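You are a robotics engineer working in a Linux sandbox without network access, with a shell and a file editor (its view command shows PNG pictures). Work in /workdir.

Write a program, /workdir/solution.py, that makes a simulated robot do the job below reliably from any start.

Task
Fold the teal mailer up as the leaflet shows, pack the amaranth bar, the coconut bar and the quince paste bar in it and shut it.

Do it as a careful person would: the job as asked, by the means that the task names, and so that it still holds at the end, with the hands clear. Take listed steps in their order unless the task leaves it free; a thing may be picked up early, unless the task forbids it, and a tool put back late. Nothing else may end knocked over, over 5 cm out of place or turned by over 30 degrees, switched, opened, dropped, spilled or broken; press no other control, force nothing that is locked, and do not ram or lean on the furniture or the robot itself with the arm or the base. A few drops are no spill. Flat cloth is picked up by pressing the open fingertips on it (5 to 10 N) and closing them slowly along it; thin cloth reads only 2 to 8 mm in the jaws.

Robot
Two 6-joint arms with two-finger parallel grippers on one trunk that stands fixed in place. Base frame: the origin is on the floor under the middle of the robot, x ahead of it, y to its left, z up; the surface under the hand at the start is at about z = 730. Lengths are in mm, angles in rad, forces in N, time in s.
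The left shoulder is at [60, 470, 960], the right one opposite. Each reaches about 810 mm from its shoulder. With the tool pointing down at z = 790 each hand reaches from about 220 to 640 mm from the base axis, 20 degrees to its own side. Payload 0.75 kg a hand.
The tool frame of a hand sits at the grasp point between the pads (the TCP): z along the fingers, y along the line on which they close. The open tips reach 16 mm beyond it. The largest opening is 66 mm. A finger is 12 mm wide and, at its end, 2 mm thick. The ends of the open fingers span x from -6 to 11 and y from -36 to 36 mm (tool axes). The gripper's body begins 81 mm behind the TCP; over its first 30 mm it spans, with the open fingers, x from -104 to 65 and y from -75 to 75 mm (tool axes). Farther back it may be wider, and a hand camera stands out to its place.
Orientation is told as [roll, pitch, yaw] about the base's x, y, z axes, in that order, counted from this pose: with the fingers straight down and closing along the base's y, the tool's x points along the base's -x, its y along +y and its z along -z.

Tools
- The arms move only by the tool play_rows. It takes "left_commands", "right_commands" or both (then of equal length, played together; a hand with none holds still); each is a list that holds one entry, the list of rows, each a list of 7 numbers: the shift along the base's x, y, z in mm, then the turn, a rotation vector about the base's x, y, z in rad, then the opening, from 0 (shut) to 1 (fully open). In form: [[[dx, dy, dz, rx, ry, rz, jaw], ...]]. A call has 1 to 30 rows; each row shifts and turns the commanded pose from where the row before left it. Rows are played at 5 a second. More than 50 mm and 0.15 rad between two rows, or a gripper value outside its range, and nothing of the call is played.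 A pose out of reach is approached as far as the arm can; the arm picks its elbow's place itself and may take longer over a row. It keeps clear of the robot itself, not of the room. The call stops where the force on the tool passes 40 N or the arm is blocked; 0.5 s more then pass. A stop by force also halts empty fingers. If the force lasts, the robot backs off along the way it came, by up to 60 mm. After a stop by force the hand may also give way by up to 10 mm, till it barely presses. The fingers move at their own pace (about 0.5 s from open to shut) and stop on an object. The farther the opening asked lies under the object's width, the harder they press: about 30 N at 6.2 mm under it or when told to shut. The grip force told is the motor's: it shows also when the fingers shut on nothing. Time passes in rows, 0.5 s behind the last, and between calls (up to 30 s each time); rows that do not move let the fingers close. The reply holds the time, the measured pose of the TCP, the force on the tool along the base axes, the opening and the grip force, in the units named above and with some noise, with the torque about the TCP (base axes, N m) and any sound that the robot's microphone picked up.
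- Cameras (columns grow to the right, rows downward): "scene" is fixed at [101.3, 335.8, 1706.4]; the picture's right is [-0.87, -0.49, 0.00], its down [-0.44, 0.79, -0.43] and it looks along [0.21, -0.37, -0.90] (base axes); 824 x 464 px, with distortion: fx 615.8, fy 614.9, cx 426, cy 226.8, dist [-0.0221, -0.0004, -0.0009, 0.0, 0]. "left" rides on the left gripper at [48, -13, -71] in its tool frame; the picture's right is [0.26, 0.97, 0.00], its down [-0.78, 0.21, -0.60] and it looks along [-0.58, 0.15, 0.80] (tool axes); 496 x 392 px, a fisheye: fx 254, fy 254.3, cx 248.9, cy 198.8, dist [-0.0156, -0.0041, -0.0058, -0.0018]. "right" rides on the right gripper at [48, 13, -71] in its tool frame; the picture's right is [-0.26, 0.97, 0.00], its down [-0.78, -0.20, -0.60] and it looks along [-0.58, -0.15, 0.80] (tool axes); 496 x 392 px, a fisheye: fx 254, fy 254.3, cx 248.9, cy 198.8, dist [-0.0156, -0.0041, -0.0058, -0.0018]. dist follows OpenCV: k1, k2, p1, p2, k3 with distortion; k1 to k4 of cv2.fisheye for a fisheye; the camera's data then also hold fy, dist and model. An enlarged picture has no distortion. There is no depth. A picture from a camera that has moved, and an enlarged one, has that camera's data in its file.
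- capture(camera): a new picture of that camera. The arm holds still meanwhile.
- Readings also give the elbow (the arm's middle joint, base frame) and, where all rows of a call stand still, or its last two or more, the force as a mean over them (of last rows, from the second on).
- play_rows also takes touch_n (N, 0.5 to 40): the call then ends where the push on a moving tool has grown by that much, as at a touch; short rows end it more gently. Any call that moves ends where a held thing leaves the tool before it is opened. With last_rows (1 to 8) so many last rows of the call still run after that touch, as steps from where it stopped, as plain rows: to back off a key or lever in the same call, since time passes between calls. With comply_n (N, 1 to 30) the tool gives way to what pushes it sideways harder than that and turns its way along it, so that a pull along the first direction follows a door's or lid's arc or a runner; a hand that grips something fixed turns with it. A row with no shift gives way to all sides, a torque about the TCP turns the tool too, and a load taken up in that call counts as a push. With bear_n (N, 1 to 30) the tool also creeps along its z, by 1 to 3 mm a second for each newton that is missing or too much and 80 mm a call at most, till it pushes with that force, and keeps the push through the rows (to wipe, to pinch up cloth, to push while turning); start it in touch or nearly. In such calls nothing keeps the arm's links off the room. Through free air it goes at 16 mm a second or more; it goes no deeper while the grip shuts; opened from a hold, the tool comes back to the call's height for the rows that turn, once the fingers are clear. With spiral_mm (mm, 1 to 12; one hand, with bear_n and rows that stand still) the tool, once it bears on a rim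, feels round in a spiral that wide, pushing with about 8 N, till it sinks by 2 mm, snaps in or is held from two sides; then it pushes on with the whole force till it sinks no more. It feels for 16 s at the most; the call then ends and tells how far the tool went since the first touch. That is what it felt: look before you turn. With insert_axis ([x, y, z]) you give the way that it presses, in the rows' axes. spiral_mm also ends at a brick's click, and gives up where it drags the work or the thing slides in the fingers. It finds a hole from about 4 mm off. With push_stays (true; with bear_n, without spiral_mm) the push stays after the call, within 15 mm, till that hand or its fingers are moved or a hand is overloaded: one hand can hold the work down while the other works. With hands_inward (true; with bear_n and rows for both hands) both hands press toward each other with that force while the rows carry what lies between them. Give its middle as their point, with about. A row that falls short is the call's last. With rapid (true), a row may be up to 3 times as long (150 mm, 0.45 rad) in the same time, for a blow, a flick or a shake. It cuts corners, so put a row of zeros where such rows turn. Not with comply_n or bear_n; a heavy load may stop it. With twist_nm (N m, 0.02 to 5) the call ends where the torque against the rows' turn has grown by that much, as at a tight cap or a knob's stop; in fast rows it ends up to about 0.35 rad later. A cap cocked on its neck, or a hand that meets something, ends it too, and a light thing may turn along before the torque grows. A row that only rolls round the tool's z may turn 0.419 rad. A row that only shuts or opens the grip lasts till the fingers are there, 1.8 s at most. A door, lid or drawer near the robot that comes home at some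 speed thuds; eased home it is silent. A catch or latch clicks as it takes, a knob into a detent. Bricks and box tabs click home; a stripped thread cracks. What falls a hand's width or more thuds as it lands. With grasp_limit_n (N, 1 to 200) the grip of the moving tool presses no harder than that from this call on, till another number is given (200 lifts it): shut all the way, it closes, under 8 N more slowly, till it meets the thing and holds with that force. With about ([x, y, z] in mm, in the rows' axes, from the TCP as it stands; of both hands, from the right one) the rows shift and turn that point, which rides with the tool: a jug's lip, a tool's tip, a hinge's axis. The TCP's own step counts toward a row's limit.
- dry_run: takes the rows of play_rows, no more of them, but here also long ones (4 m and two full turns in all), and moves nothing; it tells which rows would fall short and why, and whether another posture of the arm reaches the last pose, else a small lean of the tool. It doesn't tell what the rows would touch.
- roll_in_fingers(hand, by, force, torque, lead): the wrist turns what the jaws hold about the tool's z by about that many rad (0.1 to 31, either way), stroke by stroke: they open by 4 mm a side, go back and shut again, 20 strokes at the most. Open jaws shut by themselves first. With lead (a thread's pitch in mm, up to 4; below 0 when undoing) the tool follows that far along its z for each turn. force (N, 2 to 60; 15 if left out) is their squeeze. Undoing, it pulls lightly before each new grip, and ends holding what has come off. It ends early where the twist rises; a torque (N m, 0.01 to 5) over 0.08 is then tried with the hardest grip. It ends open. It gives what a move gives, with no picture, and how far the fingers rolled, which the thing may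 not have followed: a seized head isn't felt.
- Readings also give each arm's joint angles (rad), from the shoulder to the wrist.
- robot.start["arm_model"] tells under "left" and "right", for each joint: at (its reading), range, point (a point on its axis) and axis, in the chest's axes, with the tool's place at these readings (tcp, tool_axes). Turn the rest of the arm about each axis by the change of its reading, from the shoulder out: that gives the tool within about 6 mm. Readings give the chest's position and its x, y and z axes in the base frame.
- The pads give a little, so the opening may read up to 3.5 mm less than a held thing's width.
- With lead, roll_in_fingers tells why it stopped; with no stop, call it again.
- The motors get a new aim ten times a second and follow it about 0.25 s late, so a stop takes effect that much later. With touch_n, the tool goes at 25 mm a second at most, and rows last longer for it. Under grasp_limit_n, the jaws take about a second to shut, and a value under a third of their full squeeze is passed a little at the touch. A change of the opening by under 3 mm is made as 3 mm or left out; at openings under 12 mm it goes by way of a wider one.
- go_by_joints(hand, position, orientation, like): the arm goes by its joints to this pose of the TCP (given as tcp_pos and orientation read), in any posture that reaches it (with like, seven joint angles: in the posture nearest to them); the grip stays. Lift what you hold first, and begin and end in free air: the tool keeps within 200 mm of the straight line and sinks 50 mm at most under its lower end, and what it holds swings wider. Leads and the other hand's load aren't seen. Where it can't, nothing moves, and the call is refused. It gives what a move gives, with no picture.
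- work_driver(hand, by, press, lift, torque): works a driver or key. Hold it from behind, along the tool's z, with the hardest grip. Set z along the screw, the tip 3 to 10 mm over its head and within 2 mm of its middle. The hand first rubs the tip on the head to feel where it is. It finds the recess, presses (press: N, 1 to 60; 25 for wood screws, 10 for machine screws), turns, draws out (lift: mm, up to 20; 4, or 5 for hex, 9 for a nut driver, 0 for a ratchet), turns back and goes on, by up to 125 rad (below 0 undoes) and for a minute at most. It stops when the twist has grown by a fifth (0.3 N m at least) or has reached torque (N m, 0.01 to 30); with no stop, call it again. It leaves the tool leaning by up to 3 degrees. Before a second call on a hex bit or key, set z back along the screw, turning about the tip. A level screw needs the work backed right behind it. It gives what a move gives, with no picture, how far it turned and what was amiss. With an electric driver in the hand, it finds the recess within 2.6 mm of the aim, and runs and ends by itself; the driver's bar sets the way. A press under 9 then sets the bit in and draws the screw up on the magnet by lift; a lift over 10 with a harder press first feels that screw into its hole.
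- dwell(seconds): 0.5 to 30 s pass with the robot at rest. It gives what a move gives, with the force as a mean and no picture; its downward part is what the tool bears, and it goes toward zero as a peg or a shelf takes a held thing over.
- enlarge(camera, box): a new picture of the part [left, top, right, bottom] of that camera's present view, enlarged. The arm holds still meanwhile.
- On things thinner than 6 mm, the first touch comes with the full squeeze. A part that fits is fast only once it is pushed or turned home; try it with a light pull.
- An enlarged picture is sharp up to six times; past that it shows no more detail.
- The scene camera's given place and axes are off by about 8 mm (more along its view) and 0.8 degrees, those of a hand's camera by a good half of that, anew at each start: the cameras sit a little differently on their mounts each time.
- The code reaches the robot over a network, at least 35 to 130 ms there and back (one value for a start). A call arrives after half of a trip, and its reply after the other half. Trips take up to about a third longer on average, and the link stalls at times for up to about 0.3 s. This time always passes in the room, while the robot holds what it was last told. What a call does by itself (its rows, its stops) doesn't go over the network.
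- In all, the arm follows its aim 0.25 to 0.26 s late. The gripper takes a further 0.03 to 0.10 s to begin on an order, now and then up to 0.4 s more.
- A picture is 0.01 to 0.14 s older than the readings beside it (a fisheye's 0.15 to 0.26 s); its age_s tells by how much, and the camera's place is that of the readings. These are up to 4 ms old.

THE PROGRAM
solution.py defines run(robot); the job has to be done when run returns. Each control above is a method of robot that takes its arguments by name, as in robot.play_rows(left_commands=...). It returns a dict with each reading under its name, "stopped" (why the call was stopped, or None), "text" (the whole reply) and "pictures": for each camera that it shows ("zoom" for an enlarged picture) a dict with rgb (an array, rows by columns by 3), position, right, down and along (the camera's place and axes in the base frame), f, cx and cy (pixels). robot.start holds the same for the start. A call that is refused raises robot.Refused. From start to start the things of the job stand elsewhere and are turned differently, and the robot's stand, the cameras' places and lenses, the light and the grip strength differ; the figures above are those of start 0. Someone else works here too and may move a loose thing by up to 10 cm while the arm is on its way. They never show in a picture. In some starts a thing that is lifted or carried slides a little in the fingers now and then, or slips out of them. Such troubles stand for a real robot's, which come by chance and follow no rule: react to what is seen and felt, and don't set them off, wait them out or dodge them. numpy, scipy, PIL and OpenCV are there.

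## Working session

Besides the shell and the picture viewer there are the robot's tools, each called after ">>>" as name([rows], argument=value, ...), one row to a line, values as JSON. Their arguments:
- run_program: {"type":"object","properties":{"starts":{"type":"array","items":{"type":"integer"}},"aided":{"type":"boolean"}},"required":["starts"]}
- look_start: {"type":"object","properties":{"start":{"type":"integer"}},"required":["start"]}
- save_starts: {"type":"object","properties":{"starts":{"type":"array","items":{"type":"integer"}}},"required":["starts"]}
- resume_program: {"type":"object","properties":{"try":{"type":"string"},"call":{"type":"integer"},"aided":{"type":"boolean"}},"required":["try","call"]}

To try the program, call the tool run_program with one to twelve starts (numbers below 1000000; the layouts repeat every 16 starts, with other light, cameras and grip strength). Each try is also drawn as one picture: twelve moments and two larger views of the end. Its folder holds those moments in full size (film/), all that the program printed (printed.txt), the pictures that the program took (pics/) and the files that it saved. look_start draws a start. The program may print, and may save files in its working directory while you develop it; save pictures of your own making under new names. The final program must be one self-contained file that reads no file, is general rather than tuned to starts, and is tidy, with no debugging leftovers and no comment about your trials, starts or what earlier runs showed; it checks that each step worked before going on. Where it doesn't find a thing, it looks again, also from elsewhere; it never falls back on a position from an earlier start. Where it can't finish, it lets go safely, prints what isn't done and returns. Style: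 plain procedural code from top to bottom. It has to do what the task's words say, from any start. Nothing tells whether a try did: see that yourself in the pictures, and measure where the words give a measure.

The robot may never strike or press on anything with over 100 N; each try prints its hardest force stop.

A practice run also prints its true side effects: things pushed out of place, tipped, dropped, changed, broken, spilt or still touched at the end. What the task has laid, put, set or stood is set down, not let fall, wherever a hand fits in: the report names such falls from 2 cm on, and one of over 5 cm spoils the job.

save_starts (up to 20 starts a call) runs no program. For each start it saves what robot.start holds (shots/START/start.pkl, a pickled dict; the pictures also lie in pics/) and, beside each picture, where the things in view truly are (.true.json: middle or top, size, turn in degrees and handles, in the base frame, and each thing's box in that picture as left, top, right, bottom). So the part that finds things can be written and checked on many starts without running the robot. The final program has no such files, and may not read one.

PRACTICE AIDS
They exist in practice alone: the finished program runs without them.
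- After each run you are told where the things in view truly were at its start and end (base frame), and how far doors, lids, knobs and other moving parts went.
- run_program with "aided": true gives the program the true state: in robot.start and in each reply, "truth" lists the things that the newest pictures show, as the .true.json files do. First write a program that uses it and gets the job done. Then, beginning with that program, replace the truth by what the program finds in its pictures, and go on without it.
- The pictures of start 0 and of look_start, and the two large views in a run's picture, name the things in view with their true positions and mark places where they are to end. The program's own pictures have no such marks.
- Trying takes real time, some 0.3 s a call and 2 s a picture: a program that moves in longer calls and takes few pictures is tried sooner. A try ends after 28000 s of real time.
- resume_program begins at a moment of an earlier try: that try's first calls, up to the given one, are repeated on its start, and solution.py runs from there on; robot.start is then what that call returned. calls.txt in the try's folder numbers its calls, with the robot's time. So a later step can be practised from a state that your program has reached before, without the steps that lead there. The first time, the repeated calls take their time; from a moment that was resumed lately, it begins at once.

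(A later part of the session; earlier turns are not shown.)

```bash
cd /workdir; cat src/c_see.py src/d_track.py src/e_drag.py
```

```text
# ---------------------------------------------------------------- pictures

def project(picture, points, camera):
    """Pixels of points, for a camera pose (place, axes) given in the points' frame."""
    q = (np.atleast_2d(points) - camera[0]) @ camera[1]
    model, k = picture.get('model'), picture.get('dist')
    if model == 'fisheye':
        off = np.hypot(q[:, 0], q[:, 1]) + 1e-9
        angle = np.arctan2(off, q[:, 2])
        x, y = q[:, :2].T * angle * np.polyval([*k[3::-1], 1], angle ** 2) / off
    else:
        x, y = q[:, :2].T / np.maximum(q[:, 2], 1e-3)
        if model is not None:
            r2 = np.minimum(x * x + y * y, 2)
            gain = 1 + r2 * (k[0] + r2 * (k[1] + r2 * k[4]))
            x, y = (x * gain + 2 * k[2] * x * y + k[3] * (r2 + 2 * x * x),
                    y * gain + k[2] * (r2 + 2 * y * y) + 2 * k[3] * x * y)
    return np.column_stack([picture['f'] * x + picture['cx'], picture.get('fy', picture['f']) * y + picture['cy']])


def told_camera(picture):
    axes = np.column_stack([picture['right'], picture['down'], picture['along']]).astype(float)
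    u, _, v = np.linalg.svd(axes)
    return np.array(picture['position'], float), u @ v


def sample(image, pixels):
    """Values of a one-channel image at pixels of any shape; nan outside it."""
    flat = pixels.reshape(-1, pixels.shape[-2], 2).astype(np.float32)
    values = cv2.remap(image, flat[..., 0], flat[..., 1], cv2.INTER_LINEAR, borderValue=float('nan'))
    return values.reshape(pixels.shape[:-1])


def colours(picture):
    """Per pixel: the amount of teal, its share of the brightness, and the brightness."""
    if 'teal' not in picture:
        r, g, b = cv2.split(cv2.GaussianBlur(picture['rgb'].astype(np.float32), (0, 0), .6))
        picture['teal'] = (.6 * g + .4 * b - r, (np.minimum(g, 1.15 * b) - r) / (g + 25),
                           np.maximum(np.maximum(r, g), b))
    return picture['teal']


def edge_points(angles, eye, chosen=slice(None)):
    """The outline of the faces turned to the eye: points, outward and lengthwise directions."""
    frames = list(panel_frames(angles).values())
    turns = np.array([frame[0] for frame in frames])[EDGE_PANEL[chosen]]
    points = np.einsum('nij,nj->ni', turns, EDGE_POINT[chosen]) + np.array([f[1] for f in frames])[EDGE_PANEL[chosen]]
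    out, normal = np.einsum('nij,nj->ni', turns, EDGE_OUT[chosen]), turns[:, :, 2]
    facing = np.sign(((eye - points) * normal).sum(1))
    return points + HALF_CARD * facing[:, None] * normal, out, np.cross(normal, out)


def in_plain_sight(points, angles, eye):
    seen = np.ones(len(points), bool)
    for panel, (turn, shift) in zip(PANELS.values(), panel_frames(angles).values()):
        local, source = (points - shift) @ turn, (eye - shift) @ turn
        behind = np.flatnonzero(seen & (local[:, 2] * np.sign(source[2]) < -.5))
        part = local[behind, 2:] / (local[behind, 2:] - source[2])
        seen[behind] = ~inside(panel.outline, (local[behind] + part * (source - local[behind]))[:, :2])
    return seen


def edge_pixels(picture, camera, angles):
    """For the outline points in sight: their numbers, pixels, outward directions and pixels per mm."""
    points, out, along = edge_points(angles, camera[0])
    pixels = project(picture, points, camera)
    tangent = project(picture, points + along, camera) - pixels
    across = np.column_stack([tangent[:, 1], -tangent[:, 0]]) / (np.linalg.norm(tangent, axis=1)[:, None] + 1e-9)
    spread = ((project(picture, points + out, camera) - pixels) * across).sum(1)
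    scale = picture['f'] / np.linalg.norm(points - camera[0], axis=1)
    height, width = picture['rgb'].shape[:2]
    usable = (np.abs(spread) > .12 * scale) & (np.abs(pixels - [width / 2, height / 2]) < [width / 2 - 3, height / 2 - 3]).all(1)
    if picture.get('model') == 'fisheye':
        usable &= np.linalg.norm(pixels - [picture['cx'], picture['cy']], axis=1) < .49 * width
    chosen = np.flatnonzero(usable)
    chosen = chosen[in_plain_sight(points[chosen], angles, camera[0])]
    return chosen, pixels[chosen], (across * np.sign(spread)[:, None])[chosen], scale[chosen]


def find_edges(picture, pixels, outward, reach):
    """From each pixel, the way along `outward` to where teal ends; nan if not within `reach` pixels."""
    amount, share, bright = colours(picture)
    steps = np.arange(-np.ceil(reach.max()) - 3, np.ceil(reach.max()) + 3.1, .5)
    probes = pixels[:, None] + outward[:, None] * steps[None, :, None]
    amount, share, bright = sample(amount, probes), sample(share, probes), sample(bright, probes)
    middle = steps[5:-5]
    fall = np.nan_to_num(amount[:, 3:-7] - amount[:, 7:-3]) / (np.nan_to_num(amount[:, :-10]).clip(0) + 20)
    good = (share[:, :-10] > .2) & (np.minimum(share[:, 10:], share[:, 8:-2]) < .6 * share[:, :-10])
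    score = np.where(good & (np.abs(middle) < reach[:, None] + .5), fall * np.exp(-.35 * (middle / reach[:, None]) ** 2), 0)
    best, rows = np.clip(score.argmax(1), 1, len(middle) - 2), np.arange(len(pixels))
    before, peak, after = fall[rows, best - 1], fall[rows, best], fall[rows, best + 1]
    fine = np.clip(.5 * (before - after) / np.minimum(before - 2 * peak + after, -1e-6), -1, 1)
    return np.where(score.max(1) > .12, middle[best] + .5 * fine, np.nan)


def fit_outline(picture, camera, angles, spread, loose=None, reaches=(12, 8, 5, 3, 2, 1.5), pivot=(0, 0, 0)):
    """Refine a camera's pose in the mailer's frame, and the crease angles named in `loose`.

    `spread` tells how far the pose may be off (shifts in mm, turns about `pivot` in rad) and
    `loose` the same for angles. Gives the pose, the angles, the number of outline points that
    fit, and what remains uncertain of each value."""
    names, pivot = list(loose or {}), np.asarray(pivot, float)
    spread = np.array([*spread, *[loose[name] for name in names]], float)
    nudges = np.diag([.02] * 3 + [1e-4] * 3 + [.02] * len(names))

    def state(x):
        turn = turn_by(x[3:6])
        return ((pivot + turn @ (camera[0] - pivot) + x[:3], turn @ camera[1]),
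                {**angles, **{name: angles.get(name, 0) + change for name, change in zip(names, x[6:])}})

    def misses(x):
        pose, folded = state(x)
        return ((project(picture, edge_points(folded, eye, chosen)[0], pose) - targets) * outward).sum(1) / noise

    x, fitting, information = np.zeros(len(spread)), 0, np.diag(spread ** -2)
    for reach in reaches:
        eye = state(x)[0][0]
        chosen, pixels, outward, scale = edge_pixels(picture, *state(x))
        if len(chosen) < 8:
            break
        ways = find_edges(picture, pixels, outward, np.clip(reach * scale, 2.5, 45))
        found = ~np.isnan(ways)
        chosen, outward, noise = chosen[found], outward[found], np.hypot(.6, .5 * scale[found])
        targets = pixels[found] + outward * ways[found, None]
        if len(chosen) < 8:
            break
        for _ in range(3):
            miss = misses(x)
            slopes = np.column_stack([(misses(x + nudge) - miss) / nudge.sum() for nudge in nudges])
            weight = .3 / (1 + (miss / max(reach / 2.5, .8)) ** 2)
            information = (slopes.T * weight) @ slopes + np.diag(spread ** -2)
            x = x - np.linalg.solve(information, (slopes.T * weight) @ miss + x / spread ** 2)
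        fitting = int((np.abs(misses(x)) < 1.2).sum())
    return *state(x), fitting, np.sqrt(np.diag(np.linalg.inv(information)))


# The fingers as the hand's camera sees them: outline points in the tool frame and their directions.

def finger_outline(width):
    points, directions = [], []
    for side in (1, -1):
        face = width / 2 - .08
        for a in np.linspace(2, 36, 18):
            points.append([8.5 + .209 * a, side * (face + .99 + .408 * a), TIP[2] - a])
            directions.append([.209, side * .408, -1])
        for a in np.linspace(.15, .85, 7):
            points.append([8.5 - 10.05 * a, side * face, TIP[2]])
            directions.append([1, 0, 0])
        for a in np.linspace(2, 44, 18):
            points.append([-1.55 - .339 * a, side * (face + .088 * a), TIP[2] - a])
            directions.append([.339, -side * .088, 1])
    return np.array(points), np.array(directions)


def measure_mount(hand, picture):
    """Where the hand's camera really sits in the tool frame, from the open fingers in its picture."""
    place, turn = read_pose(hand)
    told = told_camera(picture)
    nominal = ((told[0] - place) @ turn, turn.T @ told[1])
    points, directions = finger_outline(world.reply[hand + '_width'])

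    def mount(x):
        return nominal[0] + x[:3], turn_by(x[3:]) @ nominal[1]

    def outline(x):
        pixels = project(picture, points, mount(x))
        tangent = project(picture, points + .1 * directions, mount(x)) - pixels
        across = np.column_stack([tangent[:, 1], -tangent[:, 0]]) / np.linalg.norm(tangent, axis=1)[:, None]
        middles = np.repeat(pixels.reshape(2, -1, 2).mean(1), len(points) // 2, 0)
        return pixels, across * np.sign(((pixels - middles) * across).sum(1))[:, None]

    def contrast(x):
        pixels, out = outline(x)
        return np.nansum(np.clip(sample(shade, pixels + 3 * out) - sample(shade, pixels - 3 * out), -.5, .5))

    bright = colours(picture)[2]
    shade, sideways = np.log(bright + 30), np.arange(-10, 10.1, 1.25)
    x = max((np.r_[nominal[1] @ [a, b, c], 0, 0, 0] for a in sideways for b in sideways for c in (-9, -4.5, 0, 4.5, 9)),
            key=contrast)
    for reach in (7, 4, 2, 2):
        pixels, out = outline(x)
        steps = np.arange(-reach - 1, reach + 1.1, .25)
        values = sample(bright, pixels[:, None] + out[:, None] * steps[None, :, None])
        rise = np.nan_to_num(values[:, 4:] - values[:, :-4])
        targets, clear = pixels + out * steps[2:-2][rise.argmax(1), None], rise.max(1) > 8
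        x = least_squares(lambda x: np.r_[((project(picture, points, mount(x)) - targets) * out).sum(1) * clear,
                                          x / [8, 8, 8, .008, .008, .008]],
                          x, loss='cauchy', f_scale=max(.7, reach / 5), x_scale=[1, 1, 1, .005, .005, .005]).x
    return mount(x)


# ---------------------------------------------------------------- keeping track of the mailer

TABLE = 730.
GRID_STEP = 4.
GRID = np.stack(np.meshgrid(np.arange(-100, 1000, GRID_STEP), np.arange(-800, 600, GRID_STEP), indexing='ij'), -1)


def from_above(image, picture, camera, height):
    """An image laid out on the level plane at this height, one value per grid cell."""
    points = np.column_stack([GRID.reshape(-1, 2), np.full(GRID[..., 0].size, height)])
    pixels = project(picture, points, camera)
    pixels[(points - camera[0]) @ camera[1][:, 2] < 20] = -9
    return sample(image, pixels.reshape(GRID.shape))


def search_mailer(picture, camera, turns, radius):
    """The place whose outline covers the teal best, within `radius` of the present one, and how well."""
    teal = from_above(colours(picture)[1], picture, camera, box.centre[2])
    evidence = np.where(np.isnan(teal), 0, np.where(teal > .22, 1, -.5)).astype(np.float32)
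    far = np.linalg.norm(GRID - box.centre[:2], axis=2) > radius
    frames, eye, best = panel_frames(box.angles), camera[0] - box.centre, (-np.inf,)
    for change in turns:
        turn, shape = about_z(change) @ box.turn, np.zeros((161, 161), np.uint8)
        for name, panel in PANELS.items():
            corners = (np.pad(panel.outline, ((0, 0), (0, 1))) @ frames[name][0].T + frames[name][1]) @ turn.T
            shadow = corners + (corners - eye) * corners[:, 2:] / (eye[2] - corners[:, 2:])
            cv2.fillPoly(shape, [np.round((shadow[:, 1::-1] / GRID_STEP + 80) * 16).astype(np.int32)], 1, shift=4)
        pattern = 2. * shape - cv2.dilate(shape, np.ones((11, 11), np.uint8))
        match = np.where(far, -np.inf, cv2.filter2D(evidence, -1, pattern.astype(np.float32), borderType=0))
        cell = np.unravel_index(match.argmax(), match.shape)
        if match[cell] > best[0]:
            best = (match[cell], np.array([*GRID[cell], box.centre[2]]), turn, match[cell] / shape.sum())
    return best[1:]


def in_box_frame(camera):
    return in_box(camera[0]), box.turn.T @ camera[1]


def scene_view():
    return world.robot.capture(camera='scene')['pictures']['scene']


def scene_zoom(points, margin):
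    """An enlarged scene picture of these points and `margin` mm around them."""
    picture = world.scene_picture
    height, width = picture['rgb'].shape[:2]
    pixels = project(picture, points, world.scene_camera)
    room = margin * picture['f'] / np.linalg.norm(np.mean(points, 0) - world.scene_camera[0])
    low, high = pixels.min(0) - room, pixels.max(0) + room
    half = np.array([width, height]) / 2 * np.clip(((high - low) / [width, height]).max(), 1 / 6, .99)
    middle = np.clip((low + high) / 2, half, [width, height] - half)
    area = [float(v) for v in (*(middle - half), *(middle + half))]
    return world.robot.enlarge(camera='scene', box=area)['pictures']['zoom']


def mailer_zoom(margin=25):
    return scene_zoom(edge_points(box.angles, UP)[0] @ box.turn.T + box.centre, margin)


def set_box_by(seen, camera):
    """Put the mailer where a camera, seen at this pose in its frame, says."""
    box.turn = about_z(heading(camera[1] @ seen[1].T))
    box.centre = np.array([*(camera[0] - box.turn @ seen[0])[:2], box.centre[2]])


def watch(loose=None, picture=None, shift=6.):
    """Measure the mailer's place and some crease angles with the scene camera."""
    picture = picture or mailer_zoom()
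    seen, box.angles, fitting, doubt = fit_outline(
        picture, in_box_frame(world.scene_camera), box.angles, (shift, shift, .01, 1e-5, 1e-5, shift / 120), loose)
    set_box_by(seen, world.scene_camera)
    return fitting


def hand_view(hand):
    """A picture from the hand's camera at rest, and where that camera is thought to be."""
    time.sleep(.25)
    picture = world.robot.capture(camera=hand)['pictures'][hand]
    return picture, hand_camera(hand)


def hand_camera(hand):
    (tip, turn), mount = tip_pose(hand), arms[hand].mount
    return tip + turn @ (mount[0] - TIP), turn @ mount[1]


def tip_by_camera(hand, camera):
    mount = arms[hand].mount
    turn = camera[1] @ mount[1].T
    return camera[0] - turn @ (mount[0] - TIP), turn


def sighting_misses(hand, sightings, errors):
    misses = [errors / ERROR_SPREAD]
    for joints, seen_tip, seen_turn in sightings:
        tip, turn = tip_at(hand, joints, errors)
        misses += [(tip - seen_tip) / 1.5, turn_of(turn @ seen_turn.T) / .008]
    return np.concatenate(misses)


def look(hand, loose=None):
    """Measure with the hand's camera where the mailer lies beside its fingertips, and some crease angles."""
    picture, camera = hand_view(hand)
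    tip = tip_pose(hand)[0]
    seen, angles, fitting, doubt = fit_outline(picture, in_box_frame(camera), box.angles, (5, 5, 2.5, .015, .015, .03),
                                               loose, pivot=in_box(tip))
    seen_tip = tip_by_camera(hand, seen)[0]
    note('look', hand, fitting, doubt[:3], 'moved', seen_tip - in_box(tip), 'offset', arms[hand].offset @ box.turn)
    if fitting < 25:
        return False
    box.angles, box.turn = angles, about_z(heading(camera[1] @ seen[1].T))
    shift = tip - at(*seen_tip)
    box.centre, arms[hand].offset = box.centre + shift * [1, 1, 0], arms[hand].offset - shift * UP
    return True


# ---------------------------------------------------------------- getting ready

def aside(hand):
    return np.array([350., 290 * SIDE[hand] - 30, 960]), DOWN


def stand_aside(*hands, jaw=None):
    travel_both({hand: (*aside(hand), jaw) for hand in hands or SIDE})


def begin(robot):
    world.robot, world.reply = robot, robot.start
    world.scene_picture = robot.start['pictures']['scene']
    world.scene_camera = told_camera(world.scene_picture)
    box.centre, box.turn, box.angles = np.array([400, -100, TABLE + HALF_CARD]), np.eye(3), {}
    for hand, arm in arms.items():
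        arm.errors, arm.offset = np.zeros(12), np.zeros(3)
        arm.extra_leads = np.zeros((2, 6)) + [0, -.0066, .001, .001, -.001, 0]
        arm.jaw, arm.turn = .95, DOWN
        command_outright(hand, joints_for(hand, *aside(hand)))


def find_blank():
    """Find the flat blank in the scene picture; gives that camera's pose in the blank's frame."""
    box.centre, box.turn, quality = search_mailer(scene_view(), world.scene_camera, np.radians(np.arange(0, 360, 4)), 500)
    if quality < .35:
        raise GiveUp('the flat mailer is not to be seen')
    picture, seen = mailer_zoom(40), in_box_frame(world.scene_camera)
    seen = fit_outline(picture, seen, {}, (20, 20, 12, .005, .005, .05), reaches=(20, 14, 9, 6))[0]
    seen, _, fitting, doubt = fit_outline(picture, seen, {}, (20, 20, 12, .012, .012, .05))
    note('scene', quality, fitting, doubt)
    return seen


def survey():
    """Look at the flat blank from several poses; that gives its place, the arms' errors and the scene camera's."""
    scene_seen, sightings = find_blank(), {hand: [] for hand in SIDE}
    middle = np.array([np.clip(box.centre[0], 330, 380), np.clip(box.centre[1], -110, -40), box.centre[2]])
    for hand, side in SIDE.items():
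        for place, lean, spin in (((40, 70, 150), 18, 0), ((10, 20, 100), 35, -55), ((60, 50, 110), 25, 35)):
            travel(hand, middle + np.multiply(place, (1, side, 1)), leaning(lean, 100 * side, 180 + spin * side))
            time.sleep(.25)
            picture = world.robot.capture(camera=hand)['pictures'][hand]
            if not hasattr(arms[hand], 'mount'):
                arms[hand].mount = measure_mount(hand, picture)
            camera = hand_camera(hand)
            centre, turn, _ = search_mailer(picture, camera, np.radians(np.arange(-10, 11, 2.5)), 70)
            seen = (camera[0] - centre) @ turn, turn.T @ camera[1]
            seen = fit_outline(picture, seen, {}, (15, 15, 12, .06, .06, .06), reaches=(25, 18, 12, 8))[0]
            seen, _, fitting, doubt = fit_outline(picture, seen, {}, (15, 15, 12, .06, .06, .06))
            note('survey', hand, fitting, doubt[:3])
            if fitting >= 50:
                sightings[hand].append((read_joints(hand), *tip_by_camera(hand, seen)))
        stand_aside(hand)
        if not sightings[hand]:
            raise GiveUp(f'the {hand} camera does not see the mailer')

    def placed(x, hand):
        return [(joints, x[:3] + about_z(x[3]) @ tip, about_z(x[3]) @ turn) for joints, tip, turn in sightings[hand]]

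    def misses(x):
        return np.concatenate([[(x[2] - TABLE - HALF_CARD) / 3]] + [
            sighting_misses(hand, placed(x, hand), errors) for hand, errors in zip(SIDE, x[4:].reshape(2, -1))])

    x = least_squares(misses, np.r_[box.centre, heading(box.turn), np.zeros(24)], loss='soft_l1',
                      x_scale=np.r_[5, 5, 5, .02, ERROR_SPREAD, ERROR_SPREAD]).x
    box.centre, box.turn = x[:3], about_z(x[3])
    world.scene_camera = at(*scene_seen[0]), box.turn @ scene_seen[1]
    for hand, errors in zip(SIDE, x[4:].reshape(2, -1)):
        arms[hand].errors = errors
        note(hand, errors[:6] * 1e3, errors[6:], sighting_misses(hand, placed(x, hand), errors)[12:])


# ---------------------------------------------------------------- moving the mailer on the table

FACING = -np.pi / 2                             # the lid points away from the robot
PLATFORM = 262.                                 # nearer than this the hands meet the robot's platform
TRAILING = 9.                                   # how far a dragging fingertip stays behind its command
PRESS_SPOTS = [(-178, 0), (178, 0), (-113, 0), (113, 0), (-100, 80), (100, 80), (0, 236), (0, 160), (-50, -82), (50, -82), (0, 0)]


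def in_easy_reach(hand, tip, turn):
    try:
        return joints_for(hand, tip, turn)[1] < SHOULDER_STOP - .05
    except GiveUp:
        return False


def pressing_turn(hand, tips):
    """The least outward lean at which the hand reaches all these places; None if there is none."""
    for lean in (18, 24, 30, 36):
        turn = leaning(lean, 100 * SIDE[hand], 180 - 40 * SIDE[hand])
        if all(tip[0] > PLATFORM + 15 and in_easy_reach(hand, tip, turn) for tip in tips[[0, len(tips) // 2, -1]]):
            return turn
    return None


def drag_plan(centre, angle, spots):
    """For each hand a spot to press, its way and the hand's turn, to slide the mailer to a new place."""
    parts = np.linspace(0, 1, int(max(np.linalg.norm(centre - box.centre) / 9, abs(angle) / .05)) + 2)
    ways = [np.array([box.centre + (centre - box.centre) * part + about_z(angle * part) @ box.turn @ [*spot, 0]
                      for part in parts]) for spot in spots]
    usable = {hand: [(way, turn) for way in ways for turn in [pressing_turn(hand, way)] if turn is not None]
              for hand in SIDE}
    pairs = [(np.linalg.norm(a[0][0] - b[0][0]), {LEFT: a, RIGHT: b}) for a in usable[LEFT] for b in usable[RIGHT]
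             if (a[0] - b[0])[:, 1].min() > 110 and np.linalg.norm(a[0][0] - b[0][0]) > 175]
    return max(pairs, key=lambda pair: pair[0])[1] if pairs else None


def drag(plan):
    travel_both({hand: (way[0] + 45 * UP, turn, 0) for hand, (way, turn) in plan.items()})
    play({hand: rows_to(hand, way[0] + 1.5 * UP, step=12) for hand, (way, _) in plan.items()})
    rows = {}
    for hand, (way, _) in plan.items():
        last = way[-1] - way[-2]
        slack = last * min(TRAILING, 3 * np.linalg.norm(way[-1] - way[0])) / (np.linalg.norm(last) + 1e-6)
        shifts = [np.zeros(3)] * 5 + list(np.diff(way, axis=0)) + [slack / 2] * 2 + [np.zeros(3)]
        rows[hand] = [[*map(float, shift), 0., 0., 0., 0.] for shift in shifts]
    play(rows, bear_n=6)
    for hand in SIDE:
        sb(hand, 'dragged'); note('   way end', in_box(plan[hand][0][-1]))
    play({hand: [[*map(float, 12 * UP - np.array(part[-2][:3]) * .5), 0., 0., 0., 0.]] * 5 for hand, part in rows.items()})
    for hand in SIDE:
        resync(hand)


def find_again(radius, turn):
    box.centre, box.turn, quality = search_mailer(scene_view(), world.scene_camera,
                                                  np.radians(np.arange(-turn, turn + 1, 3)), radius)
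    return watch()


def slide_to(x, y, spots=PRESS_SPOTS, near=8, square=3):
    """Slide the mailer, lid away from the robot, to this place, with a fingertip of each hand on it."""
    goal = np.array([x, y, box.centre[2]])
    for _ in range(7):
        angle = (FACING - heading(box.turn) + np.pi) % (2 * np.pi) - np.pi
        if np.linalg.norm(goal - box.centre) < near and abs(angle) < np.radians(square):
            return
        for turned, shifted in ((1, 1), (.5, 0), (.3, 0), (.5, .5), (0, 1), (.15, 0)):
            centre = box.centre + shifted * (goal - box.centre)
            plan = drag_plan(centre, turned * angle, spots) if abs(turned * angle) < 1 else None
            if plan:
                break
        else:
            raise GiveUp('the mailer lies where the hands can not slide it')
        drag(plan)
        box.centre, box.turn = centre, about_z(turned * angle) @ box.turn
        tell(f'aimed {turned} {shifted}')
        find_again(80, 30)
        tell('dragged')
    raise GiveUp('the mailer does not slide to the working place')
```

```bash
cd /workdir; cat dev/f3.py dev/f4.py dev/f5.py dev/f7.py dev/f10.py dev/dry.py dev/exp1.txt dev/lg.sh dev/mk.sh dev/mont.py; ls runs | tail -20
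```

```text
def st(hand, tag):
    snap(tag, use=False); p = in_box(tip_pose(hand)[0] + toe(arms[hand].turn, arms[hand].jaw)); note('      toe', p, 'F', np.array(world.reply[hand + '_ft_force']) @ box.turn)
def body(robot):
    resume(robot, '022_start15/c1')
    stand_aside(RIGHT)
    hold(LEFT, (-10, 135), tool(32, 200, -60), 16)
    turn = tool(28, 0, 180, (8, 90)); o = toe(turn, 1); edge = np.array([30, 262.9, -1.5])
    travel(RIGHT, at(30, 272, 45) - o, turn, 1); look(RIGHT)
    out = box.turn[:, 1]
    toe_to_edge(RIGHT, at(*edge), out, 11)
    A = np.arange(8, 49, 8)
    swing(RIGHT, [on_panel('tuck', edge, {'tuck': a}) for a in A], [-11 * out + 1.5 * UP for a in A]); st(RIGHT, 'pass 1')
    move(RIGHT, on_panel('tuck', edge + (0, 16, 0), {'tuck': 40}) - o, push=0 * UP); snap('released')
    out = box.turn[:, 1]
    toe_to_edge(RIGHT, on_panel('tuck', edge), out, 4)
    for A in (np.arange(10, 61, 10), np.arange(70, 121, 10), np.arange(130, 181, 10)):
        swing(RIGHT, [on_panel('tuck', (30, np.interp(a, [10, 50], [260, 250]), -1.5), {'tuck': a}) + 1.5 * UP * (a > 170) * 2 for a in A],
          [4 * box.turn @ [0, -np.sin(np.radians(a + 20 * (a < 70))), np.cos(np.radians(a + 20 * (a < 70)))] for a in A]); st(RIGHT, 'pass 2')
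    wait(20); st(RIGHT, 'dwelt')
    A = np.arange(170, 79, -15)
    swing(RIGHT, [on_panel('tuck', (30, 252, -3), {'tuck': a}) for a in A], [0 * UP for a in A], 14); lift(RIGHT, 25); snap('tuck done')
    lift(LEFT, 40); hold(LEFT, (-15, 15), tool(28, 190, -70), 14); checkpoint('c2')
    turn = tool(25, 0, 180, (18, 90)); o = toe(turn, 1); edge = np.array([30, 211.4, -1.5])
    travel(RIGHT, at(30, 225, 75) - o, turn, 1); look(RIGHT)
    out = box.turn[:, 1]
    toe_to_edge(RIGHT, at(*edge), out, 4); st(RIGHT, 'in')
    for A in (np.arange(4, 17, 4), np.arange(20, 41, 5), np.arange(50, 81, 10), np.arange(90, 111, 10)):
        swing(RIGHT, [on_panel('lid', (30, np.interp(a, [12, 30, 60], [211, 203, 190]), -1.5), {'back': a, 'lid': 0}) for a in A],
              [-out * np.interp(a, [15, 30], [4, 1.5]) + UP * (a < 60) for a in A], 14); st(RIGHT, 'back')
    A = np.arange(100, 39, -15)
    swing(RIGHT, [on_panel('lid', (30, 200, -4), {'back': a, 'lid': 0}) for a in A], [0 * UP for a in A], 25); snap('back done')
    checkpoint('c3')

def st(hand, tag, use=False):
    snap(tag, use=use); p = in_box(tip_pose(hand)[0] + toe(arms[hand].turn, arms[hand].jaw)); note('      toe', p, 'F', np.array(world.reply[hand + '_ft_force']) @ box.turn)
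def body(robot):
    resume(robot, '026_start15/c2')
    lift(LEFT, 40); hold(LEFT, (-25, -10), tool(25, 180, -30), 14)
    turn = tool(25, 0, 180, (18, 90)); o = toe(turn, 1); edge = np.array([30, 211.4, -1.5])
    travel(RIGHT, at(30, 225, 75) - o, turn, 1); look(RIGHT)
    prise(RIGHT, 'back', 'lid', edge, 38, 4, 1); st(RIGHT, 'prised', True); look(RIGHT)
    out = box.turn[:, 1]; a0 = box.angles['back']; l0 = box.angles['lid']
    p0 = behind(RIGHT, 'lid', edge, {}, 18)[0]
    move(RIGHT, p0 + 14 * out - o, step=14); st(RIGHT, 'ready')
    for A in (np.arange(a0, 25, 5), np.arange(30, 51, 10), np.arange(60, 71, 10)):
        W = [behind(RIGHT, 'lid', edge, {'back': a, 'lid': l0 + min(10, a - a0)}, 18) for a in A]
        swing(RIGHT, [w[0] for w in W], [1.5 * w[1] for w in W], 14); st(RIGHT, 'back')
    W = [behind(RIGHT, 'lid', edge, {'back': a}, 18) for a in (60, 50, 42)]
    swing(RIGHT, [w[0] for w in W], [0 * w[1] for w in W], 25); lift(RIGHT, 50); lift(LEFT, 70); st(RIGHT, 'back done', True)
    checkpoint('c3')
    stand_aside()
    slide_to(380, -60, [(-178, 30), (178, 30), (-113, 30), (113, 30)])
    stand_aside(); snap('S2'); checkpoint('c4')
    hold(LEFT, (-25, 35), tool(28, 165, -30), 16)
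    turn = tool(8, 0, 0, (14, -90)); o = toe(turn, 1); edge = np.array([42, -110.1, -1.5])
    travel(RIGHT, at(42, -120, 45) - o, turn, 1); look(RIGHT)
    prise(RIGHT, 'front', 'front', edge, 48, 11); st(RIGHT, 'prised', True)
    out = -box.turn[:, 1]
    toe_to_edge(RIGHT, on_panel('front', edge), out, 4)
    for A in (np.arange(10, 61, 10), np.arange(70, 121, 10), np.arange(130, 181, 10)):
        rows = []
        for a in A:
            turn = tool(8, 0, 0, (np.interp(a, [60, 170], [14, 24]), -90))
            p, n = behind(RIGHT, 'front', edge, {'front': a}, 12)
            rows += rows_to(RIGHT, p + 3 * UP * (a > 170) - toe(turn, 1), turn, push=4 * n, step=9)
        play({RIGHT: rows}); st(RIGHT, 'front')
    wait(3)
    W = [behind(RIGHT, 'front', edge + (0, 0, -2), {'front': a}, 10) for a in np.arange(170, 69, -15)]
    swing(RIGHT, [w[0] for w in W], [0 * w[1] for w in W], 14); lift(RIGHT, 40); st(RIGHT, 'front done', True)
    checkpoint('c5')

def st(hand, tag, use=False):
    snap(tag, use=use); p = in_box(tip_pose(hand)[0]); note('      tip', p, 'plan', in_box(tip_pose(hand, arms[hand].joints)[0]), 'F', np.array(world.reply[hand + '_ft_force']) @ box.turn, 'w', world.reply[hand + '_width'])
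def zpose(b, l, t, x=30):
    return on_panel('tuck', (x, 220, 0), {'back': b, 'lid': l - b, 'tuck': t - l}), tool(np.interp(b, [30, 110], [22, 12]), 0, 0, (t - 90, -90))
def zforce(b, l, mb, ml):
    r1 = 99.4 * np.array([np.cos(np.radians(l)), np.sin(np.radians(l))]); r0 = r1 + 59 * np.array([np.cos(np.radians(b)), np.sin(np.radians(b))])
    f = np.linalg.solve([[-r0[1], r0[0]], [-r1[1], r1[0]]], [mb, ml]); f *= min(1, 11 / np.linalg.norm(f))
    return box.turn @ [0, *f]
def body(robot):
    resume(robot, '028_start15/c4')
    hold(LEFT, (-30, -28), tool(25, 190, -60), 20)
    b0 = box.angles['back']; t0 = b0 + box.angles['tuck']
    p, turn = zpose(b0, b0, t0)
    travel(RIGHT, p - 75 * turn[:, 2], turn, .6); look(RIGHT)
    p, turn = zpose(b0, b0, t0)
    place_tip(RIGHT, p, turn, .5, tries=1); st(RIGHT, 'astride')
    play({RIGHT: rows_to(RIGHT, jaw=0) * 4}, grasp_limit_n=20); st(RIGHT, 'pinched')
    for part in ([(15, 10, 112, 0), (9, -2, 100, 0)], [(20, -9, 100, 1), (32, -14, 100, 1), (45, -20, 97, 1)], [(62, -23, 98, 1), (80, -25, 100, 1)], [(95, -14, 107, 1), (110, 0, 115, 1), (124, 14, 120, 1), (136, 26, 126, 1)]):
        rows = []
        for b, l, t, f in part:
            rows += rows_to(RIGHT, *zpose(b, l, t), push=f * zforce(b, l, 210 * (b > 30), -190) if f else 0 * UP, step=7)
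        play({RIGHT: rows}); st(RIGHT, f'z {b} {l - b} {t - l}')
    wait(25); st(RIGHT, 'dwelt')
    rows = []
    for b, l, t, f in [(120, 25, 126, .6), (105, 24, 126, .3), (90, 24, 126, 0)]:
        rows += rows_to(RIGHT, *zpose(b, l, t), push=f * zforce(b, l, 210, -190), step=9)
    play({RIGHT: rows}); st(RIGHT, 'back')
    play({RIGHT: rows_to(RIGHT, jaw=.6) * 3}); st(RIGHT, 'let go')
    draw_back(RIGHT, 70); lift(LEFT, 80); st(RIGHT, 'z done', True)
    checkpoint('c5')

def fold_ear(hand, end, top=148, seconds=10):
    name, turn = f'{hand} {end} ear', tool(hand, 44, -20, -48)
    spot = own(hand, 118, 85.5 if end == 'back' else -85.5)
    first = box.angles.get(name, 0)
    travel(hand, touching(name, spot, {}, turn, 8) - 60 * turn[:, 2], turn, 0); look(hand)
    place_tip(hand, touching(name, spot, {}, turn, 8), tries=1)
    move(hand, *[touching(name, spot, {name: e}, turn) for e in np.linspace(first, top, 8)], step=9); st(hand, name)
    wait(seconds)
    move(hand, *[touching(name, spot, {name: e}, turn, 3) for e in (125, 100, 75)], step=12); draw_back(hand, 70); st(hand, name + ' off', True)
def body(robot):
    resume(robot, '030_start15/c5')
    turn = tool(RIGHT, 38, 0, 0, (8, 90)); o = toe(turn, 1); edge = np.array([15, 211.4, -1.5])
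    a0 = box.angles['back']; l0 = box.angles['lid']; out = box.turn[:, 1]
    p0 = behind(RIGHT, 'lid', edge, {}, 18)[0]
    travel(RIGHT, at(110, 60, 190), turn, 1)
    travel(RIGHT, p0 + 8 * out - 85 * turn[:, 2] - o, turn, 1); look(RIGHT)
    p0 = behind(RIGHT, 'lid', edge, {}, 18)[0]
    place_tip(RIGHT, p0 + 8 * out - o, tries=1)
    for A in (np.arange(a0, 91, 8), np.arange(98, 147, 8)):
        W = [behind(RIGHT, 'lid', edge, {'back': a, 'lid': l0 + min(10, (a - a0) / 3)}, np.interp(a, [25, 70], [16, 26])) for a in A]
        swing(RIGHT, [w[0] for w in W], [1.5 * w[1] for w in W], 14); st(RIGHT, 'back')
    wait(30); wait(10); st(RIGHT, 'dwelt')
    W = [behind(RIGHT, 'lid', edge + (0, 0, -2), {'back': a}, 20) for a in np.arange(143, 78, -12)]
    swing(RIGHT, [w[0] for w in W], [0 * w[1] for w in W], 20); lift(RIGHT, 60); st(RIGHT, 'back done', True)
    stand_aside(RIGHT); lift(LEFT, 90)
    checkpoint('c6')
    for hand in (RIGHT, LEFT):
        hold(OTHER[hand], (42, -8), tool(OTHER[hand], 22, -18, 90), 16)
        fold_ear(hand, 'back'); fold_ear(hand, 'front')
        draw_back(OTHER[hand], 95)
    checkpoint('c7')

def fold_ear(hand, end, seconds=15):
    name, turn = f'{hand} {end} ear', tool(hand, 45, -27, -54) if end == 'back' else tool(hand, 43, -10, -50)
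    def place(e, gap=0):
        return touching(name, own(hand, 118, (51.5 + np.interp(e, [30, 110], [12, 34])) * (1 if end == 'back' else -1)), {name: e}, turn, gap)
    first = box.angles.get(name, 0)
    travel(hand, place(first, 8) - 70 * turn[:, 2], turn, 0); look(hand)
    place_tip(hand, place(first, 8), tries=1)
    move(hand, *[place(e) for e in np.linspace(first, 70, 4)], step=9); 
    move(hand, *[place(e) for e in np.linspace(90, 155, 4)], step=9)
    wait(seconds)
    move(hand, *[place(e, 3) for e in (130, 105, 80)], step=12); draw_back(hand, 70); st(hand, name + ' off', True); guard()

def sweep(hand, crease, panel, spot, turn, top, back_to):
    first = box.angles.get(crease, 0)
    def place(e, gap=0): return touching(panel, spot, {crease: e}, turn, gap)
    travel(hand, place(first, 8) - 60 * turn[:, 2], turn, 0); look(hand)
    place_tip(hand, place(first, 8), tries=1)
    move(hand, *[place(e) for e in np.linspace(first, top, 4)], step=9)
    move(hand, place(back_to, 3), step=12); draw_back(hand, 60); st(hand, crease + ' off', True); guard()
def rolled(hand, outer, roll):
    top = min(roll / 2 + max(0, roll - 20) / 2, 92)
    return {hand + ' outer': outer, hand + ' top': top, hand + ' inner': roll - top}
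def side(hand):
    inner, y = hand + ' inner', -20
    turn = tool(hand, 14, 0, 90, (10, -90)); edge = own(hand, 205.6, y, -1.5); out = box.turn @ own(hand, 1, 0)
    travel(hand, at(*own(hand, 200, y, 70)), turn, .6); look(hand)
    prise(hand, hand + ' outer', inner, edge, 30, 5, 1); st(hand, 'prised', True); guard()
    a0 = box.angles[hand + ' outer']
    move(hand, behind(hand, inner, edge, {}, 12)[0] + 14 * out - toe(turn, .6), step=14)
    for part in ([(a, min(16, a - a0)) for a in np.linspace(a0, 45, 5)], [(60, 16), (75, 16), (90, 16)], [(90, 30), (90, 45), (90, 58)]):
        W = [behind(hand, inner, edge, rolled(hand, *p), 12) for p in part]
        swing(hand, [w[0] for w in W], [1.5 * w[1] for w in W], 12); st(hand, 'up'); guard()
    wait(5)
    W = [behind(hand, inner, edge + (0, 0, -3), rolled(hand, *p), 12) for p in ((90, 45), (70, 35), (48, 30))]
    swing(hand, [w[0] for w in W], [0 * UP] * 3, 16); lift(hand, 40); st(hand, 'up off', True); guard()
    checkpoint('c8')

def roll(hand):
    inner, y, s = hand + ' inner', -18, SIDE[hand]
    spot = own(hand, 191, y); o0 = box.angles[hand + ' outer']; r0 = box.angles[hand + ' top'] + box.angles[inner]
    def pose(outer, r, gap=0, jaw=.88):
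        turn = tool(hand, np.interp(r, [50, 95, 135, 165], [14, 8, 6, 0]), 0, 90, (10, -90))
        end = touching(inner, spot, rolled(hand, outer, r), turn, gap, (s,))
        if r > 95: jaw = (np.interp(r, [95, 170], [92, 86]) - abs(in_box(end)[0])) / OPENING
        return end - s * turn[:, 1] * jaw * OPENING / 2, turn, jaw
    tip, turn, jaw = pose(o0, r0, 12)
    travel(hand, tip + 45 * UP + 12 * box.turn @ own(hand, 1, 0), turn, jaw); look(hand)
    place_tip(hand, *pose(o0, r0, 12), tries=1); st(hand, 'roll ready')
    for part in ([((o0 + 90) / 2, r0 + 5), (90, r0 + 10), (90, 65), (90, 90)], [(90, 105), (90, 120), (90, 135)], [(90, 150), (90, 165)]):
        play({hand: [row for p in part for row in rows_to(hand, *pose(*p), step=7)]}, grasp_limit_n=20); world.robot.capture(camera=hand); st(hand, 'roll'); guard()
    play({hand: rows_to(hand, at(*own(hand, 80, y, 20)), jaw=.1, step=4) + rows_to(hand, jaw=0) * 5}); world.robot.capture(camera=hand); st(hand, 'pinched')
    checkpoint('c9')
    play({hand: rows_to(hand, jaw=.45) * 4}); lift(hand, 70); world.robot.capture(camera=hand); st(hand, 'let go', True)
def body(robot):
    resume(robot, '032_start15/c6')
    for hand in (RIGHT, LEFT):
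        hold(OTHER[hand], (26, -15), tool(OTHER[hand], 24, -18, 165), 16)
        fold_ear(hand, 'back'); fold_ear(hand, 'front')
        if hand == RIGHT: draw_back(OTHER[hand], 95)
    checkpoint('c7')
    sweep(LEFT, 'front', 'front', own(LEFT, 62, -97), tool(LEFT, 25, -15, -40), 92, 78)
    travel(LEFT, at(*own(LEFT, 170, 70, 190)), tool(LEFT, 38, 0, 0, (12, 90)))
    sweep(LEFT, 'back', 'lid', own(LEFT, 40, 195), tool(LEFT, 38, 0, 0, (12, 90)), 94, 78)
    travel(LEFT, at(*own(LEFT, 190, 0, 170)), tool(LEFT, 14, 0, 90, (10, -90)))
    side(LEFT)
    roll(LEFT)
# offline walk through solution.py: reach, joint ranges and clearances (panels as in box.angles)
import os,sys,io,re
os.makedirs('/tmp/dry_start15',exist_ok=True); os.chdir('/tmp/dry_start15')
exec(open('/workdir/solution.py').read())
EXPECT=eval(sys.argv[1]) if len(sys.argv)>1 else {}
_s=open('/workdir/dev/pl.py').read(); _g={'np':np,'SIDE':SIDE}
exec(_s[_s.index('def boxes'):_s.index('def _pp')],_g); exec(_s[_s.index('def hand_pts'):_s.index('def tcp')],_g)
_s=open('/workdir/dev/pl2.py').read(); _g.update(PANELS=PANELS,inside=inside,panel_frames=panel_frames); exec(_s[_s.index('def _pp():'):_s.index('def T(')],_g)
ROWS=[]; _row=row_to
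def row_to(hand,joints,jaw,push):
    ROWS.append((hand,joints,jaw)); return _row(hand,joints,jaw,push)
def read_joints(h): return arms[h].joints
def read_pose(h): return forward(h,arms[h].joints)
def learn_leads(h): pass
def resync(h): pass
def play(rows,**o):
    P,L=_g['cloud'](box.angles); P=P@box.turn.T+box.centre
    for h in rows:
        R=[r for r in ROWS if r[0]==h]; b=f=(99,''); hh=fl=pl=99
        for _,q,jaw in R:
            tip,T=tip_pose(h,q); p=tip-T@TIP; Q=(P-p)@T; d=_g['body_d'](h,Q)-1.5; i,j=np.unravel_index(d.argmin(),d.shape)
            b=min(b,(round(d.min()),_g['BN'][j]+'/'+_g['NAMES'][L[i]])); d=np.minimum(_g['fing_d'](Q,jaw*66,1),_g['fing_d'](Q,jaw*66,-1))-1.5
            f=min(f,(round(d.min()),_g['NAMES'][L[d.argmin()]])); H=_g['hand_pts'](h,jaw*66)@T.T+p; fl=min(fl,round(H[:-48,2].min()-730)); pl=min(pl,round(np.maximum(H[:,0]-182,H[:,2]-836).min()))
            o2=OTHER[h]; t2,T2=tip_pose(o2,arms[o2].joints); Q=(H-(t2-T2@TIP))@T2; w=arms[o2].jaw*66
            hh=min(hh,round(min(_g['body_d'](o2,Q).min(),_g['fing_d'](Q,w,1).min(),_g['fing_d'](Q,w,-1).min())))
        if not R: continue
        q=np.array([r[1] for r in R]); who='>'.join(fr.name for fr in traceback.extract_stack()[3:-1] if fr.name not in('travel_both','move','<listcomp>'))
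        bad=b[0]<8 or hh<12 or pl<15 or fl<20 or q[:,4].min()<.28 or np.abs(q[:,[3,5]]).max()>2.75 or q[:,4].max()>2.1 or (f[0]<5 and ('travel' in who or 'lift' in who))
        if bad or '-v' in sys.argv: builtins.print(h[0],who,len(R),'body',b,'fing',f,'hand',hh,'low',fl,'plat',pl,'q2 %.2f q3 %.2f q5 %.2f q4 %.1f q6 %.1f'%(q[:,1].max(),q[:,2].min(),q[:,4].min(),np.abs(q[:,3]).max(),np.abs(q[:,5]).max()))
    ROWS.clear(); return True
def look(*a,**k): return True
def wait(s): pass
def st(hand,tag,use=False,pic=True):
    box.angles={**box.angles,**EXPECT.get(tag,{})}; builtins.print('--',tag)
def snap(tag='',use=True): st(None,tag)
def guard(): pass
def sb(*a): pass
def note(*a): pass
def checkpoint(n): pass
class Fake: start={'clock':0,'text':'','stopped':None,'left_width':9,'right_width':9}; Refused=Exception; capture=lambda *a,**k:0
body(Fake())
{'right back ear off':{'right back ear':88,'back':70},'right front ear off':{'right front ear':88,'front':74},'left back ear off':{'left back ear':88},'left front ear off':{'left front ear':88,'front':70,'back':65},'front off':{'front':83},'back off':{'back':84},'prised':{'left top':5,'left inner':3,'left outer':0},'up off':{'left outer':48,'left top':22,'left inner':10}}
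cat $(ls -d /workdir/runs/${1:-}* | tail -1)/log.txt | cut -c1-290 | sed 's/| est.*| true/|/'; date
cd /workdir; cat src/[a-y]_*.py dev/harness.py dev/$1.py > solution.py; python3 -m py_compile solution.py
import sys,glob,re
from PIL import Image, ImageDraw
# usage: mont.py run cols width pattern...
run=sorted(glob.glob(f'/workdir/runs/{sys.argv[1]}*'))[-1]; cols=int(sys.argv[2]); w=int(sys.argv[3])
fs=[]
for p in sys.argv[4:]: fs+=sorted(glob.glob(f'{run}/{p}'))
ims=[Image.open(f).convert('RGB') for f in fs]
ims=[i.resize((w,round(i.height*w/i.width)),Image.LANCZOS) for i in ims]
h=max(i.height for i in ims); rows=(len(ims)+cols-1)//cols
W=Image.new('RGB',(w*cols,h*rows))
for k,(i,f) in enumerate(zip(ims,fs)):
    ImageDraw.Draw(i).text((3,3),f.split('/')[-1][:-4],fill=(255,0,0),font_size=14); W.paste(i,(k%cols*w,k//cols*h))
W.save('/tmp/a.png'); print(len(fs),W.size)
022_start15
022_start31
022_start47
023_start15
024_start15
025_start15
026_start15
027_start15
028_start15
029_start15
030_start15
031_start15
032_start15
033_start15
034_start15
035_start15
036_start15
037_start15
038_start15
039_start15
```

```bash
cd /workdir; sh dev/lg.sh 038; sh dev/lg.sh 039; ls runs/039_start15 runs/039_start15/pics runs/038_start15/pics
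```

```text
look left 125 [0.3 0.6 0.6] moved [ 1.1 -0.3 -1.5] offset [0.  0.  0.8]
   down
      toe [-214.4  -18.9   -1.5] tip [-194.7  -15.2    4.2] plan [-193.9  -16.3    5.6] F [ 3.   3.2 13. ] w 39.6
   slid
      toe [-211.4  -18.4   -1.6] tip [-191.7  -14.6    4. ] plan [-185.9  -16.3    4.2] F [-13.9  -6.8  15.6] w 41.4
   pushing
      toe [-202.3  -16.9    1.1] tip [-182.6  -13.2    6.8] plan [-185.9  -16.3    4.2] F [-13.4  -2.3  -1.1] w 42.2
[228 t=492] prising (141) | [368.0, -48.0] -90.0 0 RFear=78 front=82 RBear=88 back=85 lid=9 LFear=89 LBear=92 Ltop=11 Linner=12 tuck=104
      toe [-202.   -19.6   21.5] tip [-182.4  -15.5   27.2] plan [-186.1  -19.4   24.7] F [-10.   -3.7  -1.2] w 41.4
[231 t=493] prising (157) | [368.0, -48.0] -90.0 0 RFear=78 front=82 RBear=88 back=85 lid=9 LFear=89 LBear=92 tuck=104
      toe [-187.4  -20.9   41.7] tip [-167.8  -16.8   47.4] plan [-176.5  -19.4   43.1] F [-0.1 -0.7 -4.4] w 40.0
[234 t=494] prising (140) | [368.0, -48.0] -90.0 0 RFear=78 front=82 RBear=88 back=85 lid=9 LFear=89 LBear=92 tuck=104
      toe [-170.7  -24.9   51.4] tip [-151.1  -20.8   57. ] plan [-152.3  -19.    62. ] F [-4.7 -3.4  1. ] w 40.0
[237 t=496] prised (143) | [368.0, -48.0] -90.0 0 RFear=78 front=82 RBear=87 back=85 lid=9 LFear=89 LBear=92 tuck=104
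      toe [-189.   -24.7   63.6] tip [-169.3  -20.6   69.3] plan [-167.6  -19.1   69.2] F [ 4.4  2.9 -3.2] w 40.0
Traceback (most recent call last):
  File "solution.py", line 973, in run
    try: body(Spy(robot))
         ~~~~^^^^^^^^^^^^
  File "solution.py", line 1044, in body
    side(LEFT)
    ~~~~^^^^^^
  File "solution.py", line 1014, in side
    if r0 < 3: raise GiveUp('flat')
               ^^^^^^^^^^^^^^^^^^^^
<run_path>.GiveUp: flat

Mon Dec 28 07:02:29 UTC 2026
look left 123 [0.3 0.6 0.6] moved [ 1.1 -0.1 -1.5] offset [0.  0.  0.8]
   pushing
      toe [-202.6  -14.1    2.4] tip [-182.9  -10.3    8.1] plan [-185.9  -16.3    4.2] F [-18.2  -1.8  -0.3] w 42.9
[227 t=492] prising (132) | [367.0, -47.0] -89.0 0 RFear=78 front=82 RBear=88 back=85 lid=9 LFear=89 LBear=92 tuck=104
      toe [-169.8  -24.4   47.4] tip [-150.1  -20.6   53.1] plan [-149.6  -15.7   62.8] F [-4.4 -2.6  0.6] w 40.0
[230 t=494] prised (130) | [367.0, -47.0] -89.0 0 RFear=78 front=82 RBear=88 back=85 lid=9 LFear=89 LBear=92 tuck=104
      toe [-185.6  -20.5   64.8] tip [-165.9  -16.7   70.4] plan [-164.5  -15.6   70.5] F [ 3.7  2.7 -2.2] w 40.0
Traceback (most recent call last):
  File "solution.py", line 970, in run
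    try: body(Spy(robot))
         ~~~~^^^^^^^^^^^^
  File "solution.py", line 1041, in body
    side(LEFT)
    ~~~~^^^^^^
  File "solution.py", line 1011, in side
    if r0 < 3: raise GiveUp('flat')
               ^^^^^^^^^^^^^^^^^^^^
<run_path>.GiveUp: flat

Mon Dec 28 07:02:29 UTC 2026
runs/038_start15/pics:
268_left.json
268_left.png
275_left.json
275_left.png
276_zoom.json
276_zoom.png
278_left.json
278_left.png
279_zoom.json
279_zoom.png
281_left.json
281_left.png
282_zoom.json
282_zoom.png
284_left.json
284_left.png
285_zoom.json
285_zoom.png

runs/039_start15:
calls.txt
film
film.png
lead.pkl
log.txt
pics
printed.txt
rec.pkl
solution.py

runs/039_start15/pics:
268_left.json
268_left.png
274_left.json
274_left.png
275_zoom.json
275_zoom.png
277_left.json
277_left.png
278_zoom.json
278_zoom.png
```

```bash
cd /workdir; python3 dev/mont.py 038 3 620 'pics/268*.png' 'pics/275*.png' 'pics/276*.png' 'pics/278*.png' 'pics/279*.png' 'pics/285*.png'
```

```text
6 (1860, 980)
```

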